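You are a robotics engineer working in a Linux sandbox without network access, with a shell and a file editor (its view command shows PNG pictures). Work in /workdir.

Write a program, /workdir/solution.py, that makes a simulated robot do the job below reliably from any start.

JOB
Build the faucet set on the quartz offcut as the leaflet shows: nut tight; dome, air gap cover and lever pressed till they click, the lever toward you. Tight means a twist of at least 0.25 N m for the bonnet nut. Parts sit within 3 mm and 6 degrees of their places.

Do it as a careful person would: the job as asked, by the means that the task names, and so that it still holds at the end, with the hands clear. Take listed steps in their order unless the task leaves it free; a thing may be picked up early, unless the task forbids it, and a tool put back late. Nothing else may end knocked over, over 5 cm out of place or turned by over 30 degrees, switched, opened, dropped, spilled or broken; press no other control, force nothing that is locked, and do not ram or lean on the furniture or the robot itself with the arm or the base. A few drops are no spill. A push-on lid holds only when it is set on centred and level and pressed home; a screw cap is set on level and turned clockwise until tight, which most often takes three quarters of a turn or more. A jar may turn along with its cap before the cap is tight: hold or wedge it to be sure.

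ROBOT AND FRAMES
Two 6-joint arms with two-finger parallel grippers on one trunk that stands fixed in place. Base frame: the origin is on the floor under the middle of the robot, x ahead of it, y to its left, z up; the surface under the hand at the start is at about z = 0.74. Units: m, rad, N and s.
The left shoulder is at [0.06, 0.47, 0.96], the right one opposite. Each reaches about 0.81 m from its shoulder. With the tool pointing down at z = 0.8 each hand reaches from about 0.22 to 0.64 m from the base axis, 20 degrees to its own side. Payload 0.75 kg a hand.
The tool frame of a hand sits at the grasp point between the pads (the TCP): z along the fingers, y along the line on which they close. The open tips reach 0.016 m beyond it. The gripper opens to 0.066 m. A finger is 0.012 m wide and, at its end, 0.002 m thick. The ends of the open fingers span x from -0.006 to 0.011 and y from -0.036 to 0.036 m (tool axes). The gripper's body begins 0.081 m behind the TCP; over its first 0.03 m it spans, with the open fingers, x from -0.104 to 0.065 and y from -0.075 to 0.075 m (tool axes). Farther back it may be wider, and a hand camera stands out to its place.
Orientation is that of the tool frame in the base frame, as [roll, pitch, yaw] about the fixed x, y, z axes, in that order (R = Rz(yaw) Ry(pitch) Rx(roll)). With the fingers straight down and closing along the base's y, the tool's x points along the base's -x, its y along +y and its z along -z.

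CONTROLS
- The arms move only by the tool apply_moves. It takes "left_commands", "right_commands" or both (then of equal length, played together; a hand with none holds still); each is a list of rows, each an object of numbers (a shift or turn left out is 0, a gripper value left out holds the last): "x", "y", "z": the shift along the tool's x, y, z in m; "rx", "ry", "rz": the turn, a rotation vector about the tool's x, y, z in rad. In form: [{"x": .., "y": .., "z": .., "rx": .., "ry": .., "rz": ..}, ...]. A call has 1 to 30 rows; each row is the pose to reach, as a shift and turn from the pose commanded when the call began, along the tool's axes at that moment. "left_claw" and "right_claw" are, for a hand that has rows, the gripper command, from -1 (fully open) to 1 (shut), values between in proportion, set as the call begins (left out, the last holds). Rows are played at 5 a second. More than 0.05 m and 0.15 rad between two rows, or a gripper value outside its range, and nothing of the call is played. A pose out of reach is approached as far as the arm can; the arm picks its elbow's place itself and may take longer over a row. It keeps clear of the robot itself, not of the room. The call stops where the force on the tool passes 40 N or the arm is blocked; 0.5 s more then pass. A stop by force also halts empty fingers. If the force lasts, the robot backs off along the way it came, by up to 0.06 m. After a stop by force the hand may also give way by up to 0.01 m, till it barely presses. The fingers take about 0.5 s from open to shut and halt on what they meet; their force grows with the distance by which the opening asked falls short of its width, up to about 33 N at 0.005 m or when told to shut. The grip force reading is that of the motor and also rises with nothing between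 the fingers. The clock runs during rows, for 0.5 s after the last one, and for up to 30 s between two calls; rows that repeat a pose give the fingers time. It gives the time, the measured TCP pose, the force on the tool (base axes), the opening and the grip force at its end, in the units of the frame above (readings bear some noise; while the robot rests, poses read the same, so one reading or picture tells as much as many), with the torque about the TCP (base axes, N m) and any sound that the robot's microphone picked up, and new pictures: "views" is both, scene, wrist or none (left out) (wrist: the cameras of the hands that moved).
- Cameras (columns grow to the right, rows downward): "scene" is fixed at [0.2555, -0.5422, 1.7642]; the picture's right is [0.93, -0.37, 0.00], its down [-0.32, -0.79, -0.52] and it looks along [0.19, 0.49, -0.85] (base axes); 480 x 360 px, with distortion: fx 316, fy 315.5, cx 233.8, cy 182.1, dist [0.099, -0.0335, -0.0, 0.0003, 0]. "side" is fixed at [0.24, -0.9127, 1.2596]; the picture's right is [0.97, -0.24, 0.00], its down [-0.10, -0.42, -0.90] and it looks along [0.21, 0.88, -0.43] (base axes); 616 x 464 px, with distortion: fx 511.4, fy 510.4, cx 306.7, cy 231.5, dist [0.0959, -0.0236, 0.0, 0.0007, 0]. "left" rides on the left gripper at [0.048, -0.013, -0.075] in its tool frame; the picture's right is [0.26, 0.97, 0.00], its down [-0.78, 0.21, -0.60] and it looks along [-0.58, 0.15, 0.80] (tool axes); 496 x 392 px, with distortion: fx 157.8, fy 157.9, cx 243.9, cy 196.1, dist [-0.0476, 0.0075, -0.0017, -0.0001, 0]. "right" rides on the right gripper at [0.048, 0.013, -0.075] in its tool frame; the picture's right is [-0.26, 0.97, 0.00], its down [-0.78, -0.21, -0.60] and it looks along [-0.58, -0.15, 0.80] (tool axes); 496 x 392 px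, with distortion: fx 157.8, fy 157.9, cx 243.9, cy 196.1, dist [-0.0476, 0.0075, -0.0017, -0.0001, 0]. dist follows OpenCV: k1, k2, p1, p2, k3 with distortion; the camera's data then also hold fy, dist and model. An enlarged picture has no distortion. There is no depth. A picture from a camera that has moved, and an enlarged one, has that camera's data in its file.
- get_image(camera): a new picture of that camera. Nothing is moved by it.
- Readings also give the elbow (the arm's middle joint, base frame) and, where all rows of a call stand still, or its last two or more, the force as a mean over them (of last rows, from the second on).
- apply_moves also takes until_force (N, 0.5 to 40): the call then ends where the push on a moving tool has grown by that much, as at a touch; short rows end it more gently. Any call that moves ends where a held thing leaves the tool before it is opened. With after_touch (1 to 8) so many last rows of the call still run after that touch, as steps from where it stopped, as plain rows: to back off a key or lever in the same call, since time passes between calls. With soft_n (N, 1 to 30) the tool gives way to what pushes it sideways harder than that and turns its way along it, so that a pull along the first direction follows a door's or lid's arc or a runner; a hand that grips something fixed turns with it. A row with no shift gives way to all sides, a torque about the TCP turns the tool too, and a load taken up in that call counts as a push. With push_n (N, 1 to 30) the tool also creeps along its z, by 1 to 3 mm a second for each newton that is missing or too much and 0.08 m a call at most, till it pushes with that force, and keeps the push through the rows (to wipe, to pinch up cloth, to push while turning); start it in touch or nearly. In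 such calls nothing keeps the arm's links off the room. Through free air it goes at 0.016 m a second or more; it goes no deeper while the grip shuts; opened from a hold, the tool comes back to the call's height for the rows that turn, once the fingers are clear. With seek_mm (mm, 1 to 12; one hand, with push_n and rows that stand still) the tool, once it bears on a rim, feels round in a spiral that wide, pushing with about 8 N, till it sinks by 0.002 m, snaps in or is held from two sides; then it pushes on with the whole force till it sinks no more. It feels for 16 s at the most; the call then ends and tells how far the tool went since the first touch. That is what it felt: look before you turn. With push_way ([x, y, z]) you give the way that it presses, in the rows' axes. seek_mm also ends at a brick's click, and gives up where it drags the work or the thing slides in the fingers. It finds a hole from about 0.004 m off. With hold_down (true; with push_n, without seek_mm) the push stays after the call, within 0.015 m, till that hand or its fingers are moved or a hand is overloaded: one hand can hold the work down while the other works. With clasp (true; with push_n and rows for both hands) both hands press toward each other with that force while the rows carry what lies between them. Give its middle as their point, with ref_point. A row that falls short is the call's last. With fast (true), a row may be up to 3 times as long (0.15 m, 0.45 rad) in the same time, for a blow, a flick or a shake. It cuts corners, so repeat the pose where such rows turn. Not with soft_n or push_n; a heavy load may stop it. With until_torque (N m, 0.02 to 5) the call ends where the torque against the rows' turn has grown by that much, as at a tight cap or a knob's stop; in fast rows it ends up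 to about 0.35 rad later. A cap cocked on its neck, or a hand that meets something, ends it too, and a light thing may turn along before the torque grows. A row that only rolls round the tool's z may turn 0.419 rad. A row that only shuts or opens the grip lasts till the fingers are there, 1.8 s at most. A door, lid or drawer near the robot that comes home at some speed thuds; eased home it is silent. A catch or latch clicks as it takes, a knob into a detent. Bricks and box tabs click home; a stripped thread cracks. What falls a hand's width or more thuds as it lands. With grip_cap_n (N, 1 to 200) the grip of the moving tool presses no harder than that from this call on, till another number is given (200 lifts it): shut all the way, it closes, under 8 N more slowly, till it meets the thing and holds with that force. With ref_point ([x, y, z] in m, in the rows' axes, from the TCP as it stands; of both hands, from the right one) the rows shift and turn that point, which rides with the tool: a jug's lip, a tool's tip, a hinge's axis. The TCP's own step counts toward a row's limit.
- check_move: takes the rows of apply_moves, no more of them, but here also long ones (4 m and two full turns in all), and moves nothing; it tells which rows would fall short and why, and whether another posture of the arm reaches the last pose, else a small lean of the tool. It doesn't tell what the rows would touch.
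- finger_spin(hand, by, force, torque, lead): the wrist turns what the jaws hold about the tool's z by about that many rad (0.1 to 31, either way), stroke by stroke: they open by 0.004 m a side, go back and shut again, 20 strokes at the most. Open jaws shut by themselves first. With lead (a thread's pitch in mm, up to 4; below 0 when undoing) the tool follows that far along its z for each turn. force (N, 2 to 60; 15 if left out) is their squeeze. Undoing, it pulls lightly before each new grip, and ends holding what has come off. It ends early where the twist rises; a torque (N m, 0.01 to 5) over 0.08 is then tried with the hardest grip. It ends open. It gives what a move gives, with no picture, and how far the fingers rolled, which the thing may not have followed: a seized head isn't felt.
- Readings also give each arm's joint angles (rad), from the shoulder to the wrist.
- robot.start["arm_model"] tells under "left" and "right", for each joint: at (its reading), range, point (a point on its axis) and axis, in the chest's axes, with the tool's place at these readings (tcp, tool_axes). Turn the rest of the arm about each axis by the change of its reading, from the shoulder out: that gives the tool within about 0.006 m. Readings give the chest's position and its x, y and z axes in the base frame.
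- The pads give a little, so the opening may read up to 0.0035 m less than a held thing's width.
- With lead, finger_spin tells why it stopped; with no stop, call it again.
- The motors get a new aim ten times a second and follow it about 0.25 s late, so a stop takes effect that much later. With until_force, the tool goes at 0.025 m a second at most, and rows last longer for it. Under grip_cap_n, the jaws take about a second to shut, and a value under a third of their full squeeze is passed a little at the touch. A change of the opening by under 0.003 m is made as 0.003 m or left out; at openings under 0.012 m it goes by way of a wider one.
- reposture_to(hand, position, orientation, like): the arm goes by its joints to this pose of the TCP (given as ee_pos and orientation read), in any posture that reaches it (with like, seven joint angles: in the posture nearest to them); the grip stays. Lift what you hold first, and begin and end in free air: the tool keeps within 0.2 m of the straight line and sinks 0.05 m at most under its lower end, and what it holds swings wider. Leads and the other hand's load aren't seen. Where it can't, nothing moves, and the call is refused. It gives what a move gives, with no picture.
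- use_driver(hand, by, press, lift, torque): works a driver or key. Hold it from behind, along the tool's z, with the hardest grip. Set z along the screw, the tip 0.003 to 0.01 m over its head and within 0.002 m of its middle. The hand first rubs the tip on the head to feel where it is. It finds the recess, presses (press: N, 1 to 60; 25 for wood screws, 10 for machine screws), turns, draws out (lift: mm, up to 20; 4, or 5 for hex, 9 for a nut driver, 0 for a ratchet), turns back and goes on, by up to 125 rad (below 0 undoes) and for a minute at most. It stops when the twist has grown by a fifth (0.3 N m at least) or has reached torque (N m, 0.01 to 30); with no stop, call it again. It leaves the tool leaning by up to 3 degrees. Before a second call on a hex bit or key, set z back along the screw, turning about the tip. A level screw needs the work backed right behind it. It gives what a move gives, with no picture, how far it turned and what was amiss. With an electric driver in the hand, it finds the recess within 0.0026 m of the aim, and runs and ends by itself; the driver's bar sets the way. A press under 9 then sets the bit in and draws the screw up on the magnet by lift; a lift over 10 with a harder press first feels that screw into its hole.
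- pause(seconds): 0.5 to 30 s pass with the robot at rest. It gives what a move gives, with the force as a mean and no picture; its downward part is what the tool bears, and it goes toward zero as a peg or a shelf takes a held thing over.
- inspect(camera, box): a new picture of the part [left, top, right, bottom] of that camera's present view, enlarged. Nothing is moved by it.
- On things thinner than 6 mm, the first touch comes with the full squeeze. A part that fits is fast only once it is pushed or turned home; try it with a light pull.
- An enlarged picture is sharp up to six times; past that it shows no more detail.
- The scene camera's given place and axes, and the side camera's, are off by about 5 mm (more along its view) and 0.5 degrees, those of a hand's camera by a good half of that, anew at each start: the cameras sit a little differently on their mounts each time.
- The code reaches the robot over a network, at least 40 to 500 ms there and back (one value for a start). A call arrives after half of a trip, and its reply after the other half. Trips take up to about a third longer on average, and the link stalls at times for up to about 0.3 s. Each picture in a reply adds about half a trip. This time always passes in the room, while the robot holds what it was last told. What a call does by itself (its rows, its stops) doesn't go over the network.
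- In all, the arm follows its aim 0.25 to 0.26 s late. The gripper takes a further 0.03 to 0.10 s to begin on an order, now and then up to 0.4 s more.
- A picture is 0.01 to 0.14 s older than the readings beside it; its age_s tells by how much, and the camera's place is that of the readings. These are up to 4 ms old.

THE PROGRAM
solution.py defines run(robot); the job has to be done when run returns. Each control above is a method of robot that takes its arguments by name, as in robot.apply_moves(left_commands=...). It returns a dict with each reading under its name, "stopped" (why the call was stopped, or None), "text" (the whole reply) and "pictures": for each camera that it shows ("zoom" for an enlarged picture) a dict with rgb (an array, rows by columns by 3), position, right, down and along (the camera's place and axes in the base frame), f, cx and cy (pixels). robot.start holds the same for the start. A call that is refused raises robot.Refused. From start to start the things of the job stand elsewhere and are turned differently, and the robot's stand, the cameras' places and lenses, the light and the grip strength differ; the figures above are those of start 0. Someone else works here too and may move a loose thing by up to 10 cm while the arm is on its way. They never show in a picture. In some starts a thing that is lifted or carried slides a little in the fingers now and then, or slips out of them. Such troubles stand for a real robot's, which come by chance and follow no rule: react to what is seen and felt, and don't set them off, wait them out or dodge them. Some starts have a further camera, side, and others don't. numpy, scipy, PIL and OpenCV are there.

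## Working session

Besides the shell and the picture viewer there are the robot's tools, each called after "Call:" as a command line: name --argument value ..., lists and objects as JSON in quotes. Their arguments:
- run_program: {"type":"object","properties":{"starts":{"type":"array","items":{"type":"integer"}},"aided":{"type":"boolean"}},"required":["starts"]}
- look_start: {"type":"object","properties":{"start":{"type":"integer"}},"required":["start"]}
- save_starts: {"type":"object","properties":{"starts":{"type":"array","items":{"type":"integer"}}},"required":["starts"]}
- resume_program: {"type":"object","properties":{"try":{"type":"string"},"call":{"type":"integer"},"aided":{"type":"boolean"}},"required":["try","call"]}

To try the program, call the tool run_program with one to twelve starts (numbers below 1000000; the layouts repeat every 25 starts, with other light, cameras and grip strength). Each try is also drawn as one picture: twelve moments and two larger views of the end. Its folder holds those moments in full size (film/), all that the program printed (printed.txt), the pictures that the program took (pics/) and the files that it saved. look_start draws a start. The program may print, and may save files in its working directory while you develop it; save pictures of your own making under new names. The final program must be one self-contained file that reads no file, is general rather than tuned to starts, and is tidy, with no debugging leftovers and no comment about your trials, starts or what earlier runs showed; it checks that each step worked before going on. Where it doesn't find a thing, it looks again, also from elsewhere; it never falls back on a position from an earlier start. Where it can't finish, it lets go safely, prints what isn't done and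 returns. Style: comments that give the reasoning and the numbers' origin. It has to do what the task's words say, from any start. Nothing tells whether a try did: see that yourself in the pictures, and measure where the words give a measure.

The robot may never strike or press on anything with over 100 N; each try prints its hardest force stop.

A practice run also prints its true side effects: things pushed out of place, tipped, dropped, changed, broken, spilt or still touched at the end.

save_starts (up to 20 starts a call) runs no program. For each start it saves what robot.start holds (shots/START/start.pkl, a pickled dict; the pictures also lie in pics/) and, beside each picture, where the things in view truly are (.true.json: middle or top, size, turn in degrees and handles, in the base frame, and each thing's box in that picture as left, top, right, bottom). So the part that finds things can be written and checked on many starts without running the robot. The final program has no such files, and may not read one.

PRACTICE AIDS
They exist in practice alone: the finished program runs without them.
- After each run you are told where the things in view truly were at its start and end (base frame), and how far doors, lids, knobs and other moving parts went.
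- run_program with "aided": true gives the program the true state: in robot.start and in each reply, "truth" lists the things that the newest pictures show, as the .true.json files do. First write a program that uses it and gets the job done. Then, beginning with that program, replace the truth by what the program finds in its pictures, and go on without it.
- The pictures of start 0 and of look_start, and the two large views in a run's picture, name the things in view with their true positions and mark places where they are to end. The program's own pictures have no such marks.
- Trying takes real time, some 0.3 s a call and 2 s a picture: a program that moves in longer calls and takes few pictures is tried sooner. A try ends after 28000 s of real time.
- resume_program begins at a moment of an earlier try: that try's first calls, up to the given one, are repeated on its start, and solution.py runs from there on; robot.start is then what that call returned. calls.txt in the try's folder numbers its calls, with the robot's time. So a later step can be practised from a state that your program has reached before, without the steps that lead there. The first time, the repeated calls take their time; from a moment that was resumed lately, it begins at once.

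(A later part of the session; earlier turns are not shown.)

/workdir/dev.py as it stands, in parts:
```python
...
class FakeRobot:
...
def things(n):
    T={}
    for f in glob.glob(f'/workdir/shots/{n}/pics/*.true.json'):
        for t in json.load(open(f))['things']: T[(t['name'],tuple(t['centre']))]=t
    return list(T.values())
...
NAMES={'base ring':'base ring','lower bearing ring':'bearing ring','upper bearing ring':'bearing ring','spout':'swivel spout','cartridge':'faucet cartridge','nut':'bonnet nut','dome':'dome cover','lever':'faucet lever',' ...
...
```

```bash
cd /workdir; cat src/h_hands.py x/dbg.py x/e6.py x/r6.py mk.py dev.py sh.py
```

```text
# ----------------------------------------------------------------------------
# Handling the parts
# ----------------------------------------------------------------------------

def doubt_about(frame, T, shift, turn):
    """Like doubt, for the pose T, but with shifts and turns taken in another frame."""
    lever = np.eye(6)
    lever[:3, 3:] = np.cross(np.eye(3), frame[:3, 3] - T[:3, 3]).T
    lever = np.kron(np.eye(2), frame[:3, :3].T) @ lever
    return lever.T @ doubt(shift, turn) @ lever


class Hands(Workplace):
    def calibrate(self, arm):
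        """Ties the arm's readings to the slab, by pictures from postures far apart."""
        choices = np.array(list(self.viewpoints(arm, 0.02 * Z, (0.24, 0.32, 0.4))))
        choices = choices[arm.tool(choices)[:, 2, 3] > 0.11]
        q, visited = choices[0], []
        for _ in range(10):
            self.travel(arm, q, rest=1)
            picture = arm.look(0.02 * Z, 0.15)
            # Unaided, the camera may be rolled by 6 degrees and 20 mm too near or far.
            rough = len(arm.sightings) < 3
            along, fits = picture.T[:3, 2], []
            for roll, depth in [(r, d) for r in (0, -0.05, 0.05, -0.1, 0.1) for d in (0, -0.02, 0.02)][:15 if rough else 3]:
                T = picture.align(SLAB, pose(depth * along, rot(roll * along)), 50 if rough else 14)
                T, information = fit([picture], SLAB, T, doubt(0.02, 0.08), (6, 4, 2, 1.2))
                fits.append((picture.support(SLAB, T)[0], T, information))
            support, T, information = max(fits, key=lambda f: f[0])
            note("calibrate", picture, [(SLAB, T)], support=support, off=difference(T, np.eye(4)) * 1000)
            if support > 0.3:
                arm.learn(picture, T, information)
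            if len(arm.sightings) == 6:
                return
            visited.append(q)
            q = choices[norm((choices[:, None] - visited) * [2, 2, 1, 1, 1, 0.5]).min(1).argmax()]
        raise Trouble(f"the {arm.side} camera doesn't make out the slab")

    def sight(self, arm, part, spread=4 * MM):
        """Refines a resting part's pose with the hand camera."""
        picture = arm.look(part.middle, part.shape.radius + 3 * spread)
        picture.scene += self.scene(part)
        scale = picture.f / norm(part.middle - picture.eye)
        prior = doubt([spread, spread, 1.5 * MM], [0.04, 0.04, 0.1])
        guess = picture.align(part.shape, part.T, int(2 * spread * scale))
        T, _ = fit([picture], part.shape, guess, prior, (6, 4, 2, 1.2), expected=part.T)
        support, count = picture.support(part.shape, T)
        note("sight " + part.name, picture, [(part.shape, T), (part.shape, part.T)], support=support, count=count,
             off=difference(T, part.T) * 1000)
        part.T = T
        return support

    def sight_held(self, arm, picture=None, spread=2 * MM):
        """Refines the held part's pose in the hand."""
        part = self.held
        picture = picture or arm.look(apply(arm.tool() @ self.hold, part.shape.middle), part.shape.radius + 0.01)
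        expected, pinch = arm.tool() @ self.hold, arm.tool() @ pose(PINCH)
        # The fingers centre a part; it is freest to turn about the line on which they close.
        prior = doubt_about(pinch, expected, [spread, spread / 3, spread], np.array([15, 40, 15]) * spread)
        scale = picture.f / norm(pinch[:3, 3] - picture.eye)
        fits = []
        for swung in 0, 0.15, -0.15, 0.35, -0.35, 0.6, -0.6:
            T = orbit(expected, pinch[:3, 3], swung * pinch[:3, 1])
            T, _ = fit([picture], part.shape, T, prior, np.geomspace(max(spread * scale, 3), 1.2, 5))
            fits.append((picture.support(part.shape, T)[0], T))
            if fits[-1][0] > 0.5:
                break
        support, T = max(fits, key=lambda f: f[0])
        note("held " + part.name, picture, [(part.shape, T), (part.shape, expected)], support=support,
             off=difference(inverse(arm.tool()) @ T, self.hold) * 1000)
        self.hold = inverse(arm.tool()) @ T
        return T

    def sight_seat(self, arm):
        """One picture of the held part and of its seat. Returns how the slab
        seems to lie from here, which takes out what the calibration leaves."""
        part = self.held
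        T = arm.tool() @ self.hold
        picture = arm.look(T[:3, 3], 0.11 if part.shape in (SPOUT, LEVER, PUMP) else 0.065)
        picture.scene += self.scene(part)
        T = self.sight_held(arm, picture, 1.5 * MM)
        picture.scene = picture.scene[:1] + [(part.shape, T)] + [(p.shape, p.T) for p in self.parts if p.mounted]
        slab, _ = fit([picture], SLAB, np.eye(4), doubt(1.5 * MM, 0.005), (10, 6, 4, 2, 1.2))
        note("seat " + part.name, picture, [(SLAB, slab), (part.shape, T)], support=picture.support(SLAB, slab),
             slab=difference(slab, np.eye(4)) * 1000, part=difference(inverse(slab) @ T, pose(part.seat[:3, 3] * [1, 1, 0])) * 1000)
        return slab

    def grip(self, arm, part, g, looks=2):
        """Comes down on a part and shuts the fingers on it."""
        grasp = part.grasps[g]
        closing = (part.T @ grasp)[:3, 1]
        up = unit(Z - closing[2] * closing)
        top = max(apply(part.T, part.shape.hull)[:, 2].max(), 0, part.clear * part.mounted)
        hover = moved(part.T @ grasp, up * (top + 0.03 - (part.T @ grasp)[2, 3]))
        self.travel(arm, arm.joints(hover), opening=WIDEST, rest=1)
        self.sight(arm, part)
        arm.follow(arm.line(moved(part.T @ grasp, 0.022 * up)), speed=0.08, opening=part.openings[g], rest=1)
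        self.sight(arm, part, 2 * MM)
        goal = part.T @ grasp
        arm.follow(arm.line(moved(goal, 0.012 * up)), speed=0.05, rest=1)
        arm.follow(arm.line(moved(goal, 1 * MM * up)), speed=0.03, rest=1)
        arm.settle(goal, 1.2 * MM)
        note("at grasp", off=difference(arm.tool(), goal) * 1000)
        arm.set_grip(0, 4)
        self.held, self.hold = part, inverse(arm.tool()) @ part.T
        note("gripped", off=difference(arm.tool(), goal) * 1000, width=arm.width * 1000, wanted=part.widths[g] * 1000,
             force=arm.reply[arm.side + "_gripper_force"])

    def pick(self, arm, part, g):
        self.grip(arm, part, g)
        arm.follow(arm.line(raised(arm.tool(), part.lift)), speed=0.05, rest=1)
        self.sight_held(arm)

    def release(self, arm, opening, rise):
        part = self.held
        part.T, self.held = arm.tool() @ self.hold, None
        arm.set_grip(opening, 2)
        closing = arm.tool()[:3, 1]
        arm.follow(arm.line(moved(arm.tool(), rise * unit(Z - closing[2] * closing))), speed=0.08, rest=1)

    def put(self, arm, part, g, site):
        """Sets the held part down for a new grip."""
        self.travel(arm, arm.joints(raised(site @ inverse(self.hold), 0.03)), rest=1)
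        self.sight_held(arm)
        goal = site @ inverse(self.hold)
        goal = raised(goal, max(-1 * MM, 0.5 * MM - self.headroom(arm, goal, part.openings[g])))
        arm.follow(arm.line(raised(goal, 6 * MM)), speed=0.05, rest=1)
        for _ in range(3):
            arm.follow([arm.joints(goal)], speed=0.02, rest=1)
            note("put", off=difference(arm.tool(), goal) * 1000, F=np.array(arm.reply[arm.side + "_ft_force"]))
            if difference(arm.tool(), goal)[2] < 1.8 * MM:
                break
        self.release(arm, part.openings[g], 0.04)
        part.T = moved(site, (part.T - site)[:3, 3] * [1, 1, 0])
import pickle, time, os
np.set_printoptions(precision=1, suppress=True, linewidth=200)
LOG = []
CALLS = [0]
SHAPES = {id(v): k for k, v in list(globals().items()) if isinstance(v, Shape)}
def fmt(v):
    if isinstance(v, (float, np.floating)): return f"{v:.2f}"
    if isinstance(v, tuple): return "(" + " ".join(fmt(x) for x in v) + ")"
    return str(v)
def note(tag, picture=None, items=(), **values):
    if picture is not None:
        tag = f"#{len(LOG)} " + tag
        def name(sh): return SHAPES.get(id(sh)) or ("fingers", round(sh.solids[0].corners[:, 1].min() * 2000 - 0.4))
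        LOG.append(dict(tag=tag, jpg=cv2.imencode(".png", picture.rgb)[1], f=picture.f, cx=picture.centre[0], cy=picture.centre[1], position=picture.eye.copy(),
                        right=picture.T[:3, 0].copy(), down=picture.T[:3, 1].copy(), along=picture.T[:3, 2].copy(), q=getattr(picture, "q", None),
                        scene=[(name(sh), T) for sh, T in picture.scene], items=[(name(sh), T) for sh, T in items]))
        with open("log.pkl", "ab") as f: pickle.dump(LOG[-1], f)
        LOG[-1] = None
    print(f"[{CALLS[0]}] {tag}", *(f"{k}={fmt(v)}" for k, v in values.items()), file=OUT, flush=True)
OUT = open("notes.txt", "a")
class Spy:
    def __init__(s, robot): s.robot, s.start, s.Refused, s.last = robot, robot.start, robot.Refused, robot.start
    def __getattr__(s, name):
        def call(**kw):
            t = time.time(); r = getattr(s.robot, name)(**kw); CALLS[0] += 1
            if "clock" in r: s.last = r
            keep = {k: v for k, v in r.items() if k not in ("pictures", "truth")}
            with open("calls.pkl", "ab") as f: pickle.dump((CALLS[0], name, kw, keep, time.time() - t), f)
            snd = [l for l in r.get("text", "").splitlines() if "ound" in l or "click" in l or "thud" in l or "crack" in l]
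            if r.get("stopped") or snd: note("   ->", stopped=r.get("stopped"), sound=snd)
            return r
        return call
def checkpoint(w, name):
    st = dict(arms=[{k: v for k, v in a.__dict__.items() if k not in ("robot", "palm", "reply")} for a in w.arms],
              parts=[{k: v for k, v in p.__dict__.items() if k in ("T", "mounted")} for p in w.parts],
              held=w.parts.index(w.held) if w.held else None, hold=w.hold, start=w.robot.start, calls=CALLS[0],
              extra={k: v for k, v in w.__dict__.items() if k not in ("arms", "parts", "held", "hold", "robot", "legs")})
    pickle.dump(st, open(f"cp_{name}.pkl", "wb")); note("CHECKPOINT " + name, clock=w.robot.last["clock"])
def restore(cls, robot, path):
    st = pickle.load(open(path, "rb")); spy = Spy(robot); now = robot.start; spy.start = st["start"]; w = cls(spy)
    for a, d in zip(w.arms, st["arms"]):
        a.__dict__.update(d)
        if a.side + "_ee_pos" in now: a.take(now)
    for p, d in zip(w.parts, st["parts"]): p.__dict__.update(d)
    w.held = None if st["held"] is None else w.parts[st["held"]]; w.hold = st["hold"]; w.__dict__.update(st["extra"]); CALLS[0] = st["calls"]
    return w
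NAMES = {'base ring':'base ring','lower bearing ring':'bearing ring','upper bearing ring':'bearing ring','spout':'swivel spout','cartridge':'faucet cartridge','nut':'bonnet nut','dome':'dome cover','lever':'faucet lever','air gap cover':'air gap cover','soap pump':'soap pump'}
def from_truth(w):
    th = w.robot.start["truth"]
    S = np.array([t for t in th if t['name'] == 'quartz offcut'][0]['centre']) - [0, 0, .0095]
    for a in w.arms: a.assume(pose(S))
    for p in w.parts:
        c = sorted([t for t in th if t['name'] == NAMES[p.name]], key=lambda t: t['centre'][1]); t = c[-1 if p.name.startswith('upper') else 0]
        R = spin(Z, (t['yaw'] + 90) * DEG)
        if t['tilt'] > 45: R = R @ p.rest()[0][:3, :3]
        h = p.shape.hull @ R.T
        p.T = pose(np.array(t['centre']) - S - R @ p.shape.middle, R)
    w.S = S
def tips(w):
    TIPS = Shape(*fingers(66, 2).solids); TIPS.edges = TIPS.edges[TIPS.edges[:, 2] > -0.017]
    for a in w.arms:
        a.synchronise()
        p = a.look(apply(a.tool(), [0.003, 0, 0.005]), 0.04); p.T = a.mount; p.scene = []
        T, info = fit([p], TIPS, np.eye(4), doubt(.003, .005), (16, 10, 6, 3, 1.5))
        note("tips", p, [(fingers(66), T)], support=p.support(TIPS, T), off=difference(T, np.eye(4)) * 1000)
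        a.learn(p, T, info, tips=True)
def state(arm): return dict(F=np.array(arm.reply[arm.side + "_ft_force"]), M=np.array(arm.reply[arm.side + "_moment"]) * 1000, w=arm.width * 1000)
def insert(w, arm, part, g, site, forces=()):
    slab = np.eye(4)
    at = lambda z: slab @ raised(site, z - site[2, 3]) @ inverse(w.hold)
    w.travel(arm, arm.joints(at(part.clear + 0.012)), rest=1)
    for attempt in range(3):
        slab = w.sight_seat(arm)
        if part.clear > part.entry and not attempt:
            arm.settle(at(part.clear + 4 * MM), 2 * MM, 3); arm.follow(arm.line(at(part.entry + 7 * MM)), speed=0.04, rest=1); slab = w.sight_seat(arm)
        ok = arm.settle(at(part.entry + 4 * MM), 1 * MM, 4)
        note("settled", ok=ok, off=difference(arm.tool(), at(part.entry + 4 * MM)) * 1000)
        for z in part.entry - np.array([0, 4, 8]) * MM:
            arm.follow([arm.joints(at(z))], speed=0.02, rest=1)
            d = difference(arm.tool(), at(z)); note("down", z=z * 1000, off=d * 1000, **state(arm))
        slab = w.sight_seat(arm)
        if (arm.tool() @ w.hold)[2, 3] < part.entry - 3 * MM: break
        arm.follow([arm.joints(raised(arm.tool(), 0.01))], speed=0.03, rest=1)
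    else:
        raise Trouble("no entry")
    end = site[2, 3] + (part.unders[g] + 0.002 if part.unders[g] > 0 else -0.002)
    for z in np.linspace(z, end, 2 + int((z - end) / 0.015))[1:]:
        arm.follow([arm.joints(at(z))], speed=0.03, rest=1)
        d = difference(arm.tool(), at(z)); note("down", z=z * 1000, off=d * 1000, **state(arm))
        if d[2] > 0.007: break
    slab = w.sight_seat(arm)
    for F in forces:
        z = (inverse(slab) @ arm.tool() @ w.hold)[2, 3]
        arm.follow([arm.joints(at(z - 0.001))], speed=0.03, rest=2, force=-F * Z)
        d = difference(arm.tool(), at(z)); note("press", N=F, z=(z + d[2]) * 1000, off=d * 1000, **state(arm))
        if "click" in arm.reply["text"] or arm.reply["stopped"]: break
    if forces:
        arm.follow([arm.q], speed=0.06, rest=1); note("relaxed", **state(arm)); w.sight_seat(arm)
def leave(w, arm, part, g):
    w.release(arm, part.openings[g], max(0.04, part.clear + 0.02 - arm.tool()[2, 3]))
    part.mounted = True
    w.sight(arm, part); note("final", T=difference(part.T, np.eye(4)) * 1000)
    part.T = pose(np.r_[part.seat[:2, 3], part.T[2, 3]], spin(Z, bearing(part.T[:3, 0])))
def screw(w, arm, part, g):
    T0 = arm.tool(); axis = (T0 @ w.hold)[:3, 3]; turns = np.arange(-100, 101, 5) * DEG
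    def poses(T, t): return np.array([orbit(T, axis, a * Z) for a in t])
    aw = awkwardness(arm.joints(poses(T0, turns))); note("awk", aw=aw)
    good = turns[aw < 0.7]; lo, hi = good.min(), good.max(); now = 0; total = 0; T0 = T0.copy()
    for stroke in range(14):
        for a, b in zip(np.linspace(now, lo, 4), np.linspace(now, lo, 4)[1:]):
            T0[2, 3] = arm.tool()[2, 3]
            arm.follow(arm.joints(poses(T0, np.linspace(a, b, 5)[1:])), speed=0.13, force=-3 * Z, rest=1)
            lag = angles(arm.aim) - arm.q; d = difference(arm.tool(), poses(T0, [b])[0]); total += b - a
            note("stroke", k=stroke, total=total / DEG, z=(arm.tool() @ w.hold)[2, 3] * 1000, off=d * 1000, roll=lag[5] * 10400, **state(arm))
            if abs(lag[5]) * 10.4 > 0.5 or arm.reply["stopped"]: arm.follow([arm.q], rest=1); w.sight_seat(arm); return
        w.sight_seat(arm); arm.follow([arm.q], opening=WIDEST, rest=1)
        arm.follow(arm.joints(poses(T0, np.linspace(lo, hi, 12)[1:])), rest=1); arm.settle(poses(T0, [hi])[0], 1.5 * MM, 3); arm.set_grip(0, 3); now = hi
def bring(w, part):
    for leg in range(4):
        arm, g, site, final = w.plan(part); note("plan " + part.name, arm=arm.side, final=final, tilt=np.arccos(-part.grasps[g][2, 2]) / DEG, site=difference(site, np.eye(4)) * 1000)
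        w.pick(arm, part, g); checkpoint(w, f"held{leg}_" + part.name.replace(" ", "_"))
        if final: return arm, g, site
        w.put(arm, part, g, site)
def do(w, part):
    arm, g, site = bring(w, part)
    insert(w, arm, part, g, site, {"spout": (8, 16), "cartridge": (6, 14), "nut": (4,), "dome": (6, 12, 18, 24, 30), "lever": (6, 12, 18, 24, 30), "air gap cover": (6, 12, 18, 24, 30), "soap pump": (5, 12)}.get(part.name, ()))
    if part.name == "nut": checkpoint(w, "nut_on"); screw(w, arm, part, g)
    leave(w, arm, part, g); checkpoint(w, "done_" + part.name.replace(" ", "_"))
def run(robot):
    n = int(os.getcwd().split("start")[-1]) // 25
    w = Hands(Spy(robot)); from_truth(w); tips(w)
    for a in w.arms:
        if (n, a.side) not in ((0, "right"), (1, "left"), (3, "left")): w.calibrate(a)
    checkpoint(w, "cal")
    for k in [(0, 1, 2, 3), (4, 5, 6, 7), (8,), (9,)][n]: do(w, w.parts[k])
import sys,glob
s=''.join(open(f).read() for f in sorted(glob.glob('/workdir/src/*.py')))
for f in sys.argv[1:]: s+='\n\n'+open(f).read()
compile(s,'solution.py','exec')
open('/workdir/solution.py','w').write(s); print(len(s.splitlines()),'lines')
import glob,pickle,sys,time,json
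for _f in sorted(glob.glob('/workdir/src/*.py')):
    exec(compile(open(_f).read(),_f,'exec'))
from mont import mont
np.set_printoptions(precision=3,suppress=True,linewidth=200)
def draw(pic,items,scale=2,text='',im=None,crop=None):
    im=cv2.resize(cv2.cvtColor(pic.rgb,cv2.COLOR_RGB2BGR),None,fx=scale,fy=scale,interpolation=cv2.INTER_CUBIC)
    cols=[(0,0,255),(0,255,0),(255,0,255),(255,255,0),(0,160,255),(255,0,0)]
    for k,(sh,T) in enumerate(items):
        _,px,nr,w,_=pic.contour(sh,T,limit=3000)
        for u in (px+0.5)*scale-0.5: cv2.circle(im,(int(u[0]*8),int(u[1]*8)),6,cols[k%6],-1,cv2.LINE_AA,3)
    if text: cv2.putText(im,text,(3,14),0,0.5,(0,255,255),1)
    return im
def load(run):
    L=pickle.load(open(f'/workdir/runs/{run}/log.pkl','rb')); out=[]
    for d in L:
        p=Picture(d); p.d=d; out.append(p)
    return out
def grid(pic,O,U,V,ur,vr,ppm=8,text=''):
    """picture resampled on the plane O+uU+vV (mm), with a grid"""
    u=np.arange(ur[0],ur[1],1/ppm); v=np.arange(vr[1],vr[0],-1/ppm)
    P=O+MM*(u[None,:,None]*U+v[:,None,None]*V)
    im=cv2.remap(cv2.cvtColor(pic.rgb,cv2.COLOR_RGB2BGR),pic.project(P).astype(np.float32),None,cv2.INTER_CUBIC); o=im.copy()
    for a in range(int(np.ceil(ur[0]/5))*5,int(ur[1]),5):
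        x=int(round((a-ur[0])*ppm)); cv2.line(o,(x,0),(x,im.shape[0]),(0,0,255) if a%10==0 else (255,128,0),1)
    for a in range(int(np.ceil(vr[0]/5))*5,int(vr[1]),5):
        y=int(round((vr[1]-a)*ppm)); cv2.line(o,(0,y),(im.shape[1],y),(0,0,255) if a%10==0 else (255,128,0),1)
    im=cv2.addWeighted(im,0.7,o,0.3,0)
    for a in range(int(np.ceil(ur[0]/10))*10,int(ur[1]),10): cv2.putText(im,str(a),(int((a-ur[0])*ppm)+1,im.shape[0]-3),0,0.35,(0,255,255),1)
    for a in range(int(np.ceil(vr[0]/10))*10,int(vr[1]),10): cv2.putText(im,str(a),(1,int((vr[1]-a)*ppm)-1),0,0.35,(0,255,255),1)
    cv2.putText(im,text,(30,12),0,0.45,(0,255,255),1)
    return im
from scipy.spatial import cKDTree
def coarse(pic,sh,T,reach=30,step=2):
    """shift across the view that puts the contour on edges"""
    _,px,nr,w,_=pic.contour(sh,T,limit=150)
    g=np.mgrid[-reach:reach+1:step,-reach:reach+1:step].reshape(2,-1).T
    dx=cv2.GaussianBlur(pic.dx,(0,0),1.5); dy=cv2.GaussianBlur(pic.dy,(0,0),1.5)
    at=px[None]+g[:,None]; a=sample(dx,at); b=sample(dy,at)
    nx,ny=nr[None,:,0,None],nr[None,:,1,None]
    ac=norm(a*nx+b*ny); al=norm(b*nx-a*ny)
    s=((ac-al)/(ac+al+0.015)*pic.inside(at))@w
    d=g[s.argmax()]; c=apply(T,sh.middle); z=(c-pic.eye)@pic.T[:3,2]
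    return moved(T,pic.T[:3,:2]@d*z/pic.f)
def shapefit(build,P,free,obs,widths=(4,3,2,1.5,1.2),sig=1.0):
    """obs: list of [pic,T,prior,T0]"""
    P=dict(P)
    for width in widths:
        sh=build(P); pert=[]
        for k in free:
            Q=dict(P); Q[k]+=0.002; s2=build(Q)
            i=cKDTree(np.c_[s2.edges[:,:3],1e-3*(s2.edges[:,6:9]+s2.edges[:,9:12])]).query(np.c_[sh.edges[:,:3],1e-3*(sh.edges[:,6:9]+sh.edges[:,9:12])])[1]
            d=(s2.edges[i,:3]-sh.edges[:,:3])/0.002; d[norm(d)>0.01]=0; pert.append(d)
        n=len(obs); m=len(free); rowsJ=[];W=[];O=[];S=[]
        H0=np.zeros((6*n+m,)*2); g0=np.zeros(6*n+m)
        for a,(pic,T,prior,T0) in enumerate(obs):
            pts,px,nr,w,rows=pic.contour(sh,T,limit=1000)
            J=np.zeros((len(pts),6*n+m)); Jp=pic.motion(pts,nr,T[:3,3]); J[:,6*a:6*a+6]=Jp
            for b,d in enumerate(pert): J[:,6*n+b]=np.sum(Jp[:,:3]*(d[rows]@T[:3,:3].T),1)
            o,s=pic.edges_across(px,nr,int(2.5*width)+2); rowsJ.append(J);W.append(w*min(1,150/w.sum()));O.append(o);S.append(s)
            H0[6*a:6*a+6,6*a:6*a+6]=prior; g0[6*a:6*a+6]=prior@difference(T,T0)
        H0[6*n:,6*n:]=np.eye(m)/sig**2
        J,W,O,S=map(np.concatenate,(rowsJ,W,O,S)); st=np.zeros(6*n+m)
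        for w in np.linspace(width,max(1,0.6*width),6):
            pull=S**2*np.exp(-0.5*((O-(J@st)[:,None])/w)**2); tot=pull.sum(1); tr=W*tot/(tot+0.12)/(0.5*w)**2
            H=H0+J.T@(tr[:,None]*J); st=np.linalg.solve(H,J.T@(tr*(pull*O).sum(1)/(tot+1e-9))-g0)
        for a,o in enumerate(obs): o[1]=moved(o[1],st[6*a:6*a+3],st[6*a+3:6*a+6])
        for b,k in enumerate(free): P[k]+=st[6*n+b]
    sd=np.sqrt(np.diag(np.linalg.inv(H))[6*n:])
    print(' '.join(f'{k}={P[k]:.2f}({s:.2f})' for k,s in zip(free,sd)))
    return P
def hough(obs,at,rr,zr,ppm=8,text='',occl=None):
    r=np.arange(rr[0],rr[1],1/ppm*2)+1e-3; z=np.arange(zr[1],zr[0],-1/ppm*2); acc=np.zeros((len(z),len(r)))
    t=np.arange(48)*2*np.pi/48; c=np.c_[np.cos(t),np.sin(t),0*t]; tg=np.c_[-np.sin(t),np.cos(t),0*t]
    for o in obs:
        pic,T=o[:2]
        P=(np.array(at)+r[None,:,None,None]*c+z[:,None,None,None]*Z)*MM
        u=pic.project(apply(T,P)); d=unit(pic.project(apply(T,P+1e-4*tg))-u)
        a=sample(pic.dx,u); b=sample(pic.dy,u); nx,ny=d[...,1,None],-d[...,0,None]
        ac=norm(a*nx+b*ny); al=norm(b*nx-a*ny); s=np.maximum(ac-2*al,0)/(ac+0.04)*pic.inside(u)
        acc+=s.mean(-1)*min(1,pic.f/norm(apply(T,np.array(at)*MM)-pic.eye)/3000)
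    from scipy.ndimage import maximum_filter
    pk=np.argwhere((acc==maximum_filter(acc,5))&(acc>0.45*acc.max())); pk=sorted(pk,key=lambda i:-acc[tuple(i)])[:14]
    print(text,' '.join(f'({r[j]:.1f},{z[i]:.1f}:{acc[i,j]/acc.max():.2f})' for i,j in pk))
    im=cv2.resize((acc/acc.max()*255).astype(np.uint8),None,fx=2,fy=2); im=cv2.applyColorMap(im,cv2.COLORMAP_INFERNO)
    for a in range(int(np.ceil(rr[0]/5))*5,int(rr[1]),5): cv2.putText(im,'|'+str(a),(int((a-rr[0])*ppm)-1,im.shape[0]-3),0,0.35,(0,255,0),1)
    for a in range(int(np.ceil(zr[0]/5))*5,int(zr[1]),5): cv2.putText(im,'_'+str(a),(1,int((zr[1]-a)*ppm)-1),0,0.35,(0,255,0),1)
    return im
def side_grid(pic,T,at,ur,vr,ppm=8,text='',axis=Z):
    """plane through the axis, facing the camera; v is true height for points in that plane"""
    O=apply(T,np.array(at)*MM); V=T[:3,:3]@axis; U=unit(np.cross(V,pic.eye-O))
    return grid(pic,O,U,V,ur,vr,ppm,text+f' el={90-angle_between(V,pic.eye-O)/DEG:.0f}')
def readT(p):
    r=p.d['read']; cam=p.d['cam']; return pose(r[cam+'_ee_pos'],Rotation.from_euler('xyz',r[cam+'_orientation']).as_matrix())
def pack(ims,out,W=1900):
    rows=[[]]
    for i in ims:
        if sum(j.shape[1]+4 for j in rows[-1])+i.shape[1]>W: rows.append([])
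        rows[-1].append(i)
    H=sum(max(i.shape[0] for i in r)+4 for r in rows); o=np.zeros((H,max(sum(j.shape[1]+4 for j in r) for r in rows),3),np.uint8); y=0
    for r in rows:
        x=0
        for i in r: o[y:y+i.shape[0],x:x+i.shape[1]]=i; x+=i.shape[1]+4
        y+=max(i.shape[0] for i in r)+4
    cv2.imwrite(out,o)
class FakeRobot:
    def __init__(s,n): s.start=pickle.load(open(f'/workdir/shots/{n}/start.pkl','rb'))
def things(n):
    T={}
    for f in glob.glob(f'/workdir/shots/{n}/pics/*.true.json'):
        for t in json.load(open(f))['things']: T[(t['name'],tuple(t['centre']))]=t
    return list(T.values())
def truthpose(part,t,S):
    """pose in the slab frame of an upright part from a truth entry"""
    R=spin(Z,(t['yaw']+90)*DEG); c=np.array(t['centre'])-S
    return pose(c-R@part.shape.middle,R)
NAMES={'base ring':'base ring','lower bearing ring':'bearing ring','upper bearing ring':'bearing ring','spout':'swivel spout','cartridge':'faucet cartridge','nut':'bonnet nut','dome':'dome cover','lever':'faucet lever','air gap cover':'air gap cover','soap pump':'soap pump'}
def unpickle(path):
    out=[]
    with open(path,'rb') as f:
        while True:
            try: out.append(pickle.load(f))
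            except EOFError: return out
def shp(n): return globals()[n] if isinstance(n,str) else fingers(n[1])
def rdir(run): return sorted(glob.glob(f'/workdir/runs/{run}*'))[0]
def logs(run,idx=None):
    L=unpickle(rdir(run)+'/log.pkl'); out={}
    for k in (range(len(L)) if idx is None else idx):
        d=L[k]; d['rgb']=cv2.imdecode(d['jpg'],1); p=Picture(d); p.q=d['q']; p.tag=d['tag']; p.scene=[(shp(n),T) for n,T in d['scene']]; p.items=[(shp(n),T) for n,T in d['items']]; out[k]=p
    return out
from dev import *
# usage: sh.py RUN scale nitems idx...
run,scale,n=sys.argv[1],float(sys.argv[2]),int(sys.argv[3]); L=logs(run,[int(a) for a in sys.argv[4:]])
pack([draw(p,p.items[:n],scale,p.tag) for p in L.values()],'v/a.png',2020)
```

```bash
cd /workdir; ls runs; ls shots/0 shots/0/pics; cat shots/0/pics/*scene.true.json | head -c 5000; echo; cat mont.py; nproc; free -m
```

```text
002_start1
003_start0
004_start0
005_start0
006_start10
006_start2
006_start3
006_start4
008_start2
009_start0
010_start0
010_start1
010_start6
011_start0
011_start1
012_start2
013_start2
013_start27
013_start52
013_start77
shots/0:
pics
start.pkl

shots/0/pics:
000_left.json
000_left.png
000_left.true.json
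000_right.json
000_right.png
000_right.true.json
000_scene.json
000_scene.png
000_scene.true.json
000_side.json
000_side.png
000_side.true.json
{"time_s": 0.0, "things": [{"name": "base ring", "centre": [0.45, 0.2, 0.764], "size": [0.058, 0.058, 0.01], "yaw": -90.0, "tilt": 0, "foot_top_z": [0.759, 0.769], "box": [203, 146, 217, 159]}, {"name": "bearing ring", "centre": [0.45, 0.285, 0.762], "size": [0.054, 0.054, 0.004], "yaw": -90.0, "tilt": 0, "foot_top_z": [0.76, 0.764], "box": [196, 132, 209, 142]}, {"name": "swivel spout", "centre": [0.651, 0.36, 0.773], "size": [0.054, 0.22, 0.086], "yaw": 129.0, "tilt": 20, "foot_top_z": [0.695, 0.851], "box": [224, 94, 254, 129]}, {"name": "bearing ring", "centre": [0.45, 0.37, 0.762], "size": [0.054, 0.054, 0.004], "yaw": -90.0, "tilt": 0, "foot_top_z": [0.76, 0.764], "box": [190, 118, 203, 128]}, {"name": "faucet cartridge", "centre": [0.378, -0.137, 0.788], "size": [0.035, 0.038, 0.073], "yaw": -14.0, "tilt": 0, "foot_top_z": [0.752, 0.825], "box": [217, 223, 228, 238]}, {"name": "soap pump", "centre": [0.575, -0.282, 0.762], "size": [0.026, 0.082, 0.09], "yaw": -133.0, "tilt": 92, "foot_top_z": [0.742, 0.781], "box": [278, 235, 304, 265]}, {"name": "bonnet nut", "centre": [0.39, -0.292, 0.764], "size": [0.053, 0.053, 0.024], "yaw": -85.0, "tilt": 0, "foot_top_z": [0.752, 0.776], "box": [236, 264, 253, 284]}, {"name": "dome cover", "centre": [0.378, -0.388, 0.759], "size": [0.052, 0.052, 0.014], "yaw": 113.0, "tilt": 0, "foot_top_z": [0.752, 0.766], "box": [244, 297, 262, 317]}, {"name": "faucet lever", "centre": [0.605, -0.23, 0.775], "size": [0.039, 0.117, 0.035], "yaw": -90.0, "tilt": 2, "foot_top_z": [0.754, 0.795], "box": [280, 222, 313, 239]}, {"name": "air gap cover", "centre": [0.687, -0.33, 0.778], "size": [0.045, 0.045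, 0.052], "yaw": -166.0, "tilt": 0, "foot_top_z": [0.752, 0.804], "box": [325, 241, 343, 259]}, {"name": "quartz offcut", "centre": [0.525, -0.015, 0.817], "size": [0.28, 0.12, 0.131], "yaw": -90.0, "tilt": 0, "foot_top_z": [0.752, 0.883], "box": [219, 150, 282, 228]}, {"name": "faucet kit board", "centre": [0.535, -0.015, 0.769], "size": [0.88, 0.32, 0.059], "yaw": -90.0, "tilt": 0, "foot_top_z": [0.74, 0.799], "box": [179, 99, 358, 332]}]}
import sys, cv2, numpy as np
def mont(files, out, cols=2, scale=1.0, label=True):
    ims=[cv2.imread(f) if isinstance(f,str) else f for f in files]
    ims=[cv2.resize(i,None,fx=scale,fy=scale,interpolation=cv2.INTER_AREA if scale<1 else cv2.INTER_CUBIC) for i in ims]
    h=max(i.shape[0] for i in ims); w=max(i.shape[1] for i in ims)
    rows=(len(ims)+cols-1)//cols
    o=np.zeros((rows*h,cols*w,3),np.uint8)
    for k,i in enumerate(ims):
        i=i.copy()
        if label and isinstance(files[k],str): cv2.putText(i,'/'.join(files[k].split('/')[-3:])[-40:],(3,12),0,0.4,(0,255,255),1)
        o[k//cols*h:k//cols*h+i.shape[0],k%cols*w:k%cols*w+i.shape[1]]=i
    cv2.imwrite(out,o)
if __name__=='__main__':
    mont(sys.argv[4:],sys.argv[1],int(sys.argv[2]),float(sys.argv[3]))
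2
               total        used        free      shared  buff/cache   available
Mem:            3984         324        3502          13         377        3659
Swap:              0           0           0
```

View /workdir/start0/pics/000_right.png

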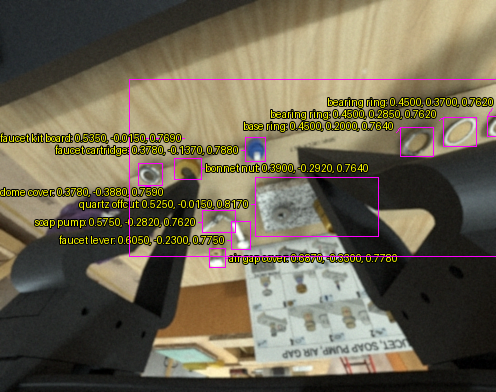

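View /workdir/start0/pics/000_side.png

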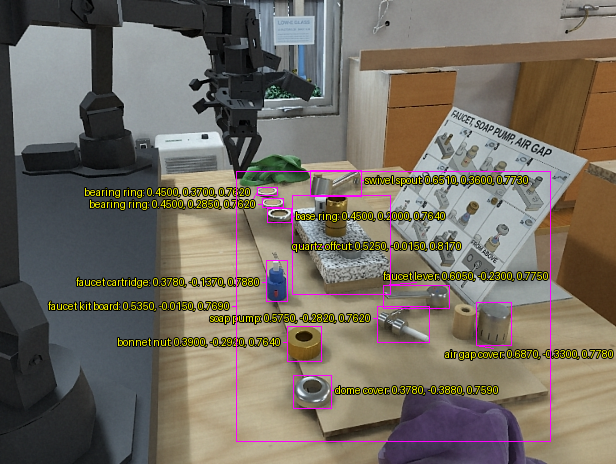

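```bash
cd /workdir; cat > t2.py <<'E'
from dev import *
rows={}
for n in range(20):
    th=things(n); S=np.array([t for t in th if t['name']=='quartz offcut'][0]['centre'])-[0,0,.0095]
    st=FakeRobot(n).start
    print(n,S,st['chest position'],np.round(st['left_ee_pos'],2),np.round(st['right_ee_pos'],2), sorted(set(t['name'] for t in th)-set(NAMES.values())))
    for t in th: rows.setdefault(t['name'],[]).append((n,*((np.array(t['centre'])-S)*1000).round().astype(int).tolist(),int(t['yaw']),t['tilt']))
for k,v in rows.items():
    print(k); print('  ',' '.join(f'{a[0]}:({a[1]},{a[2]},{a[3]}|{a[5]})' for a in v))
E
timeout 100 python t2.py
```

```text
0 [ 0.525 -0.015  0.807] [-0.0002, 0.0, 0.9598] [0.34 0.11 1.01] [ 0.32 -0.14  1.01] ['faucet kit board', 'quartz offcut']
1 [ 0.575 -0.115  0.807] [-0.0002, -0.0, 0.9601] [0.28 0.07 1.07] [ 0.31 -0.18  1.09] ['faucet kit board', 'quartz offcut']
2 [ 0.525 -0.015  0.807] [0.0001, -0.0, 0.96] [0.33 0.14 1.05] [ 0.37 -0.19  1.01] ['faucet kit board', 'quartz offcut']
3 [ 0.525 -0.015  0.807] [-0.0001, -0.0, 0.9599] [0.34 0.11 1.01] [ 0.36 -0.22  1.01] ['faucet kit board', 'quartz offcut']
4 [ 0.525 -0.015  0.807] [0.0, 0.0, 0.96] [0.28 0.08 1.06] [ 0.31 -0.17  1.1 ] ['faucet kit board', 'quartz offcut']
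5 [ 0.525 -0.015  0.807] [0.0001, 0.0, 0.9601] [0.33 0.13 1.01] [ 0.37 -0.2   1.01] ['faucet kit board', 'quartz offcut']
6 [0.525 0.035 0.807] [0.0, -0.0001, 0.96] [0.31 0.16 1.1 ] [ 0.33 -0.12  1.01] ['faucet kit board', 'quartz offcut']
7 [ 0.575 -0.065  0.807] [0.0, 0.0, 0.96] [0.34 0.1  1.01] [ 0.32 -0.16  1.07] ['faucet kit board', 'quartz offcut']
8 [ 0.525 -0.015  0.807] [0.0001, -0.0, 0.96] [0.34 0.1  1.01] [ 0.27 -0.11  1.08] ['faucet kit board', 'quartz offcut']
9 [ 0.525 -0.115  0.807] [0.0, -0.0, 0.96] [0.28 0.05 1.05] [ 0.32 -0.27  1.13] ['faucet kit board', 'quartz offcut']
10 [ 0.525 -0.015  0.807] [-0.0, -0.0001, 0.9601] [0.27 0.09 1.07] [ 0.32 -0.16  1.09] ['faucet kit board', 'quartz offcut']
11 [ 0.525 -0.115  0.807] [-0.0001, 0.0001, 0.9601] [0.29 0.05 1.08] [ 0.34 -0.25  1.07] ['faucet kit board', 'quartz offcut']
12 [0.525 0.035 0.807] [-0.0, -0.0, 0.96] [0.32 0.15 1.01] [ 0.32 -0.14  1.01] ['faucet kit board', 'quartz offcut']
13 [ 0.525 -0.015  0.807] [-0.0001, 0.0001, 0.9599] [0.32 0.15 1.01] [ 0.37 -0.2   1.01] ['faucet kit board', 'quartz offcut']
14 [ 0.525 -0.015  0.807] [0.0, -0.0, 0.96] [0.32 0.15 1.06] [ 0.32 -0.16  1.09] ['faucet kit board', 'quartz offcut']
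15 [ 0.525 -0.015  0.807] [-0.0, -0.0002, 0.96] [0.26 0.13 1.08] [ 0.33 -0.13  1.01] ['faucet kit board', 'quartz offcut']
16 [ 0.525 -0.115  0.807] [0.0001, 0.0, 0.96] [0.29 0.05 1.06] [ 0.3  -0.19  1.13] ['faucet kit board', 'quartz offcut']
17 [ 0.525 -0.015  0.807] [-0.0001, 0.0001, 0.9599] [0.28 0.08 1.05] [ 0.32 -0.16  1.09] ['faucet kit board', 'quartz offcut']
18 [ 0.525 -0.015  0.807] [-0.0002, 0.0001, 0.96] [0.31 0.18 1.07] [ 0.27 -0.1   1.08] ['faucet kit board', 'quartz offcut']
19 [ 0.525 -0.015  0.807] [-0.0002, -0.0, 0.96] [0.32 0.16 1.06] [ 0.32 -0.14  1.06] ['faucet kit board', 'quartz offcut']
base ring
   0:(-75,215,-43|0) 1:(-75,215,-43|0) 2:(-75,215,-43|0) 3:(-75,215,-43|0) 4:(-75,215,-43|0) 5:(-75,215,-43|0) 6:(-75,215,-43|0) 7:(-75,215,-43|0) 8:(-75,215,-43|0) 9:(-75,215,-43|0) 10:(-75,215,-43|0) 11:(-75,215,-43|0) 12:(-75,215,-43|0) 13:(-75,215,-43|0) 14:(-75,215,-43|0) 15:(-75,215,-43|0) 16:(-75,215,-43|0) 17:(-75,215,-43|0) 18:(-75,215,-43|0) 19:(-75,215,-43|0)
bearing ring
   0:(-75,300,-45|0) 0:(-75,385,-45|0) 1:(-75,300,-45|0) 1:(-75,385,-45|0) 2:(-75,300,-45|0) 2:(-75,385,-45|0) 3:(-75,300,-45|0) 3:(-75,385,-45|0) 4:(-75,300,-45|0) 4:(-75,385,-45|0) 5:(-75,300,-45|0) 5:(-75,385,-45|0) 6:(-75,300,-45|0) 6:(-75,385,-45|0) 7:(-75,300,-45|0) 7:(-75,385,-45|0) 8:(-75,300,-45|0) 8:(-75,385,-45|0) 9:(-75,300,-45|0) 9:(-75,385,-45|0) 10:(-75,300,-45|0) 10:(-75,385,-45|0) 11:(-75,300,-45|0) 11:(-75,385,-45|0) 12:(-75,300,-45|0) 12:(-75,385,-45|0) 13:(-75,300,-45|0) 13:(-75,385,-45|0) 14:(-75,300,-45|0) 14:(-75,385,-45|0) 15:(-75,300,-45|0) 15:(-75,385,-45|0) 16:(-75,300,-45|0) 16:(-75,385,-45|0) 17:(-75,300,-45|0) 17:(-75,385,-45|0) 18:(-75,300,-45|0) 18:(-75,385,-45|0) 19:(-75,300,-45|0) 19:(-75,385,-45|0)
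swivel spout
   0:(126,375,-34|20) 1:(72,334,-29|16) 2:(70,298,-12|0) 3:(159,282,-36|12) 4:(70,298,-12|0) 5:(82,329,-29|16) 6:(70,298,-12|0) 7:(137,284,-34|20) 8:(112,344,-34|21) 9:(104,361,-34|20) 10:(127,282,-29|16) 11:(86,303,-29|16) 12:(110,296,-29|16) 13:(163,246,-23|1) 14:(104,329,-29|16) 15:(102,339,-34|21) 16:(125,272,-29|16) 17:(129,336,-34|20) 18:(70,298,-12|0) 19:(32,364,-34|20)
faucet cartridge
   0:(-147,-122,-19|0) 1:(-136,-66,-19|0) 2:(-97,-100,-19|0) 3:(-114,-142,-19|0) 4:(-230,-253,-51|90) 5:(-107,-24,-19|0) 6:(-248,-212,-48|90) 7:(-116,23,-19|0) 8:(-210,-230,-49|90) 9:(-123,-169,-19|0) 10:(-126,-113,-19|0) 11:(-118,-39,-19|0) 12:(-216,-59,-48|90) 13:(-136,-55,-19|0) 14:(-113,-178,-19|0) 15:(-135,-23,-19|0) 16:(-144,-74,-19|0) 17:(-47,-184,-19|0) 18:(-131,-9,-19|0) 19:(-138,-11,-19|0)
soap pump
   0:(50,-267,-45|92) 1:(43,-273,-45|92) 2:(71,-364,-45|92) 3:(126,-433,-49|95) 4:(141,-289,-50|92) 5:(134,-262,-45|93) 6:(124,-413,-46|92) 7:(103,-399,-45|92) 8:(64,-417,-36|116) 9:(16,-313,-45|92) 10:(-18,-305,-45|92) 11:(165,-434,-50|92) 12:(151,-311,-45|91) 13:(60,-432,-52|43) 14:(9,-302,-45|92) 15:(166,-359,-45|92) 16:(101,-248,-43|92) 17:(41,-301,-45|92) 18:(-19,-358,-45|92) 19:(65,-312,-45|92)
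bonnet nut
   0:(-135,-277,-43|0) 1:(-125,-264,-43|0) 2:(-69,-212,-43|0) 3:(-161,-244,-46|21) 4:(-105,-126,-43|0) 5:(-106,-283,-43|0) 6:(-109,-143,-43|0) 7:(-49,-285,-43|0) 8:(-164,-104,-47|19) 9:(-168,-247,-48|17) 10:(-157,-264,-45|26) 11:(-157,-286,-45|25) 12:(-162,-287,-46|20) 13:(-141,-145,-43|0) 14:(-133,-93,-43|0) 15:(-128,-280,-43|0) 16:(-43,-271,-43|0) 17:(-165,-272,-47|19) 18:(-119,-96,-43|0) 19:(-133,-117,-43|0)
dome cover
   0:(-147,-373,-48|0) 1:(-156,-347,-50|25) 2:(-110,-436,-48|0) 3:(-112,-351,-48|0) 4:(-56,-413,-48|0) 5:(-26,-415,-48|0) 6:(-48,-362,-48|0) 7:(-162,-314,-52|19) 8:(-115,-426,-48|0) 9:(-142,-372,-48|0) 10:(-127,-431,-48|0) 11:(-77,-323,-48|0) 12:(-50,-443,-49|28) 13:(-89,-347,-48|0) 14:(-146,-347,-48|0) 15:(-48,-381,-48|0) 16:(-121,-426,-48|0) 17:(-31,-407,-48|0) 18:(-85,-376,-48|0) 19:(-164,-343,-52|18)
faucet lever
   0:(80,-215,-32|2) 1:(55,-202,-37|0) 2:(80,-230,-37|0) 3:(113,-223,-35|4) 4:(80,-215,-32|2) 5:(23,-228,-37|0) 6:(80,-214,-37|0) 7:(110,-202,-37|0) 8:(80,-215,-32|2) 9:(80,-215,-32|2) 10:(80,-215,-32|2) 11:(119,-121,-37|0) 12:(80,-215,-32|2) 13:(43,-252,-37|0) 14:(80,-215,-32|2) 15:(64,-215,-37|0) 16:(126,-141,-37|0) 17:(80,-215,-32|2) 18:(80,-215,-32|2) 19:(35,-202,-37|0)
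air gap cover
   0:(162,-315,-29|0) 1:(123,-383,-29|0) 2:(140,-354,-29|0) 3:(19,-410,-29|0) 4:(115,-354,-29|0) 5:(-20,-334,-29|0) 6:(36,-390,-29|0) 7:(6,-429,-29|0) 8:(129,-418,-29|0) 9:(160,-298,-29|0) 10:(77,-477,-44|90) 11:(125,-360,-29|0) 12:(84,-418,-29|0) 13:(212,-277,-45|90) 14:(19,-418,-29|0) 15:(90,-426,-29|0) 16:(97,-477,-44|90) 17:(57,-370,-29|0) 18:(112,-377,-29|0) 19:(17,-368,-29|0)
quartz offcut
   0:(0,0,9|0) 1:(0,0,9|0) 2:(0,0,9|0) 3:(0,0,9|0) 4:(0,0,9|0) 5:(0,0,9|0) 6:(0,0,9|0) 7:(0,0,9|0) 8:(0,0,9|0) 9:(0,0,9|0) 10:(0,0,9|0) 11:(0,0,9|0) 12:(0,0,9|0) 13:(0,0,9|0) 14:(0,0,9|0) 15:(0,0,9|0) 16:(0,0,9|0) 17:(0,0,9|0) 18:(0,0,9|0) 19:(0,0,9|0)
faucet kit board
   0:(10,0,-38|0) 1:(10,0,-38|0) 2:(10,0,-38|0) 3:(10,0,-38|0) 4:(10,0,-38|0) 5:(10,0,-38|0) 6:(10,0,-38|0) 7:(10,0,-38|0) 8:(10,0,-38|0) 9:(10,0,-38|0) 10:(10,0,-38|0) 11:(10,0,-38|0) 12:(10,0,-38|0) 13:(10,0,-38|0) 14:(10,0,-38|0) 15:(10,0,-38|0) 16:(10,0,-38|0) 17:(10,0,-38|0) 18:(10,0,-38|0) 19:(10,0,-38|0)
```

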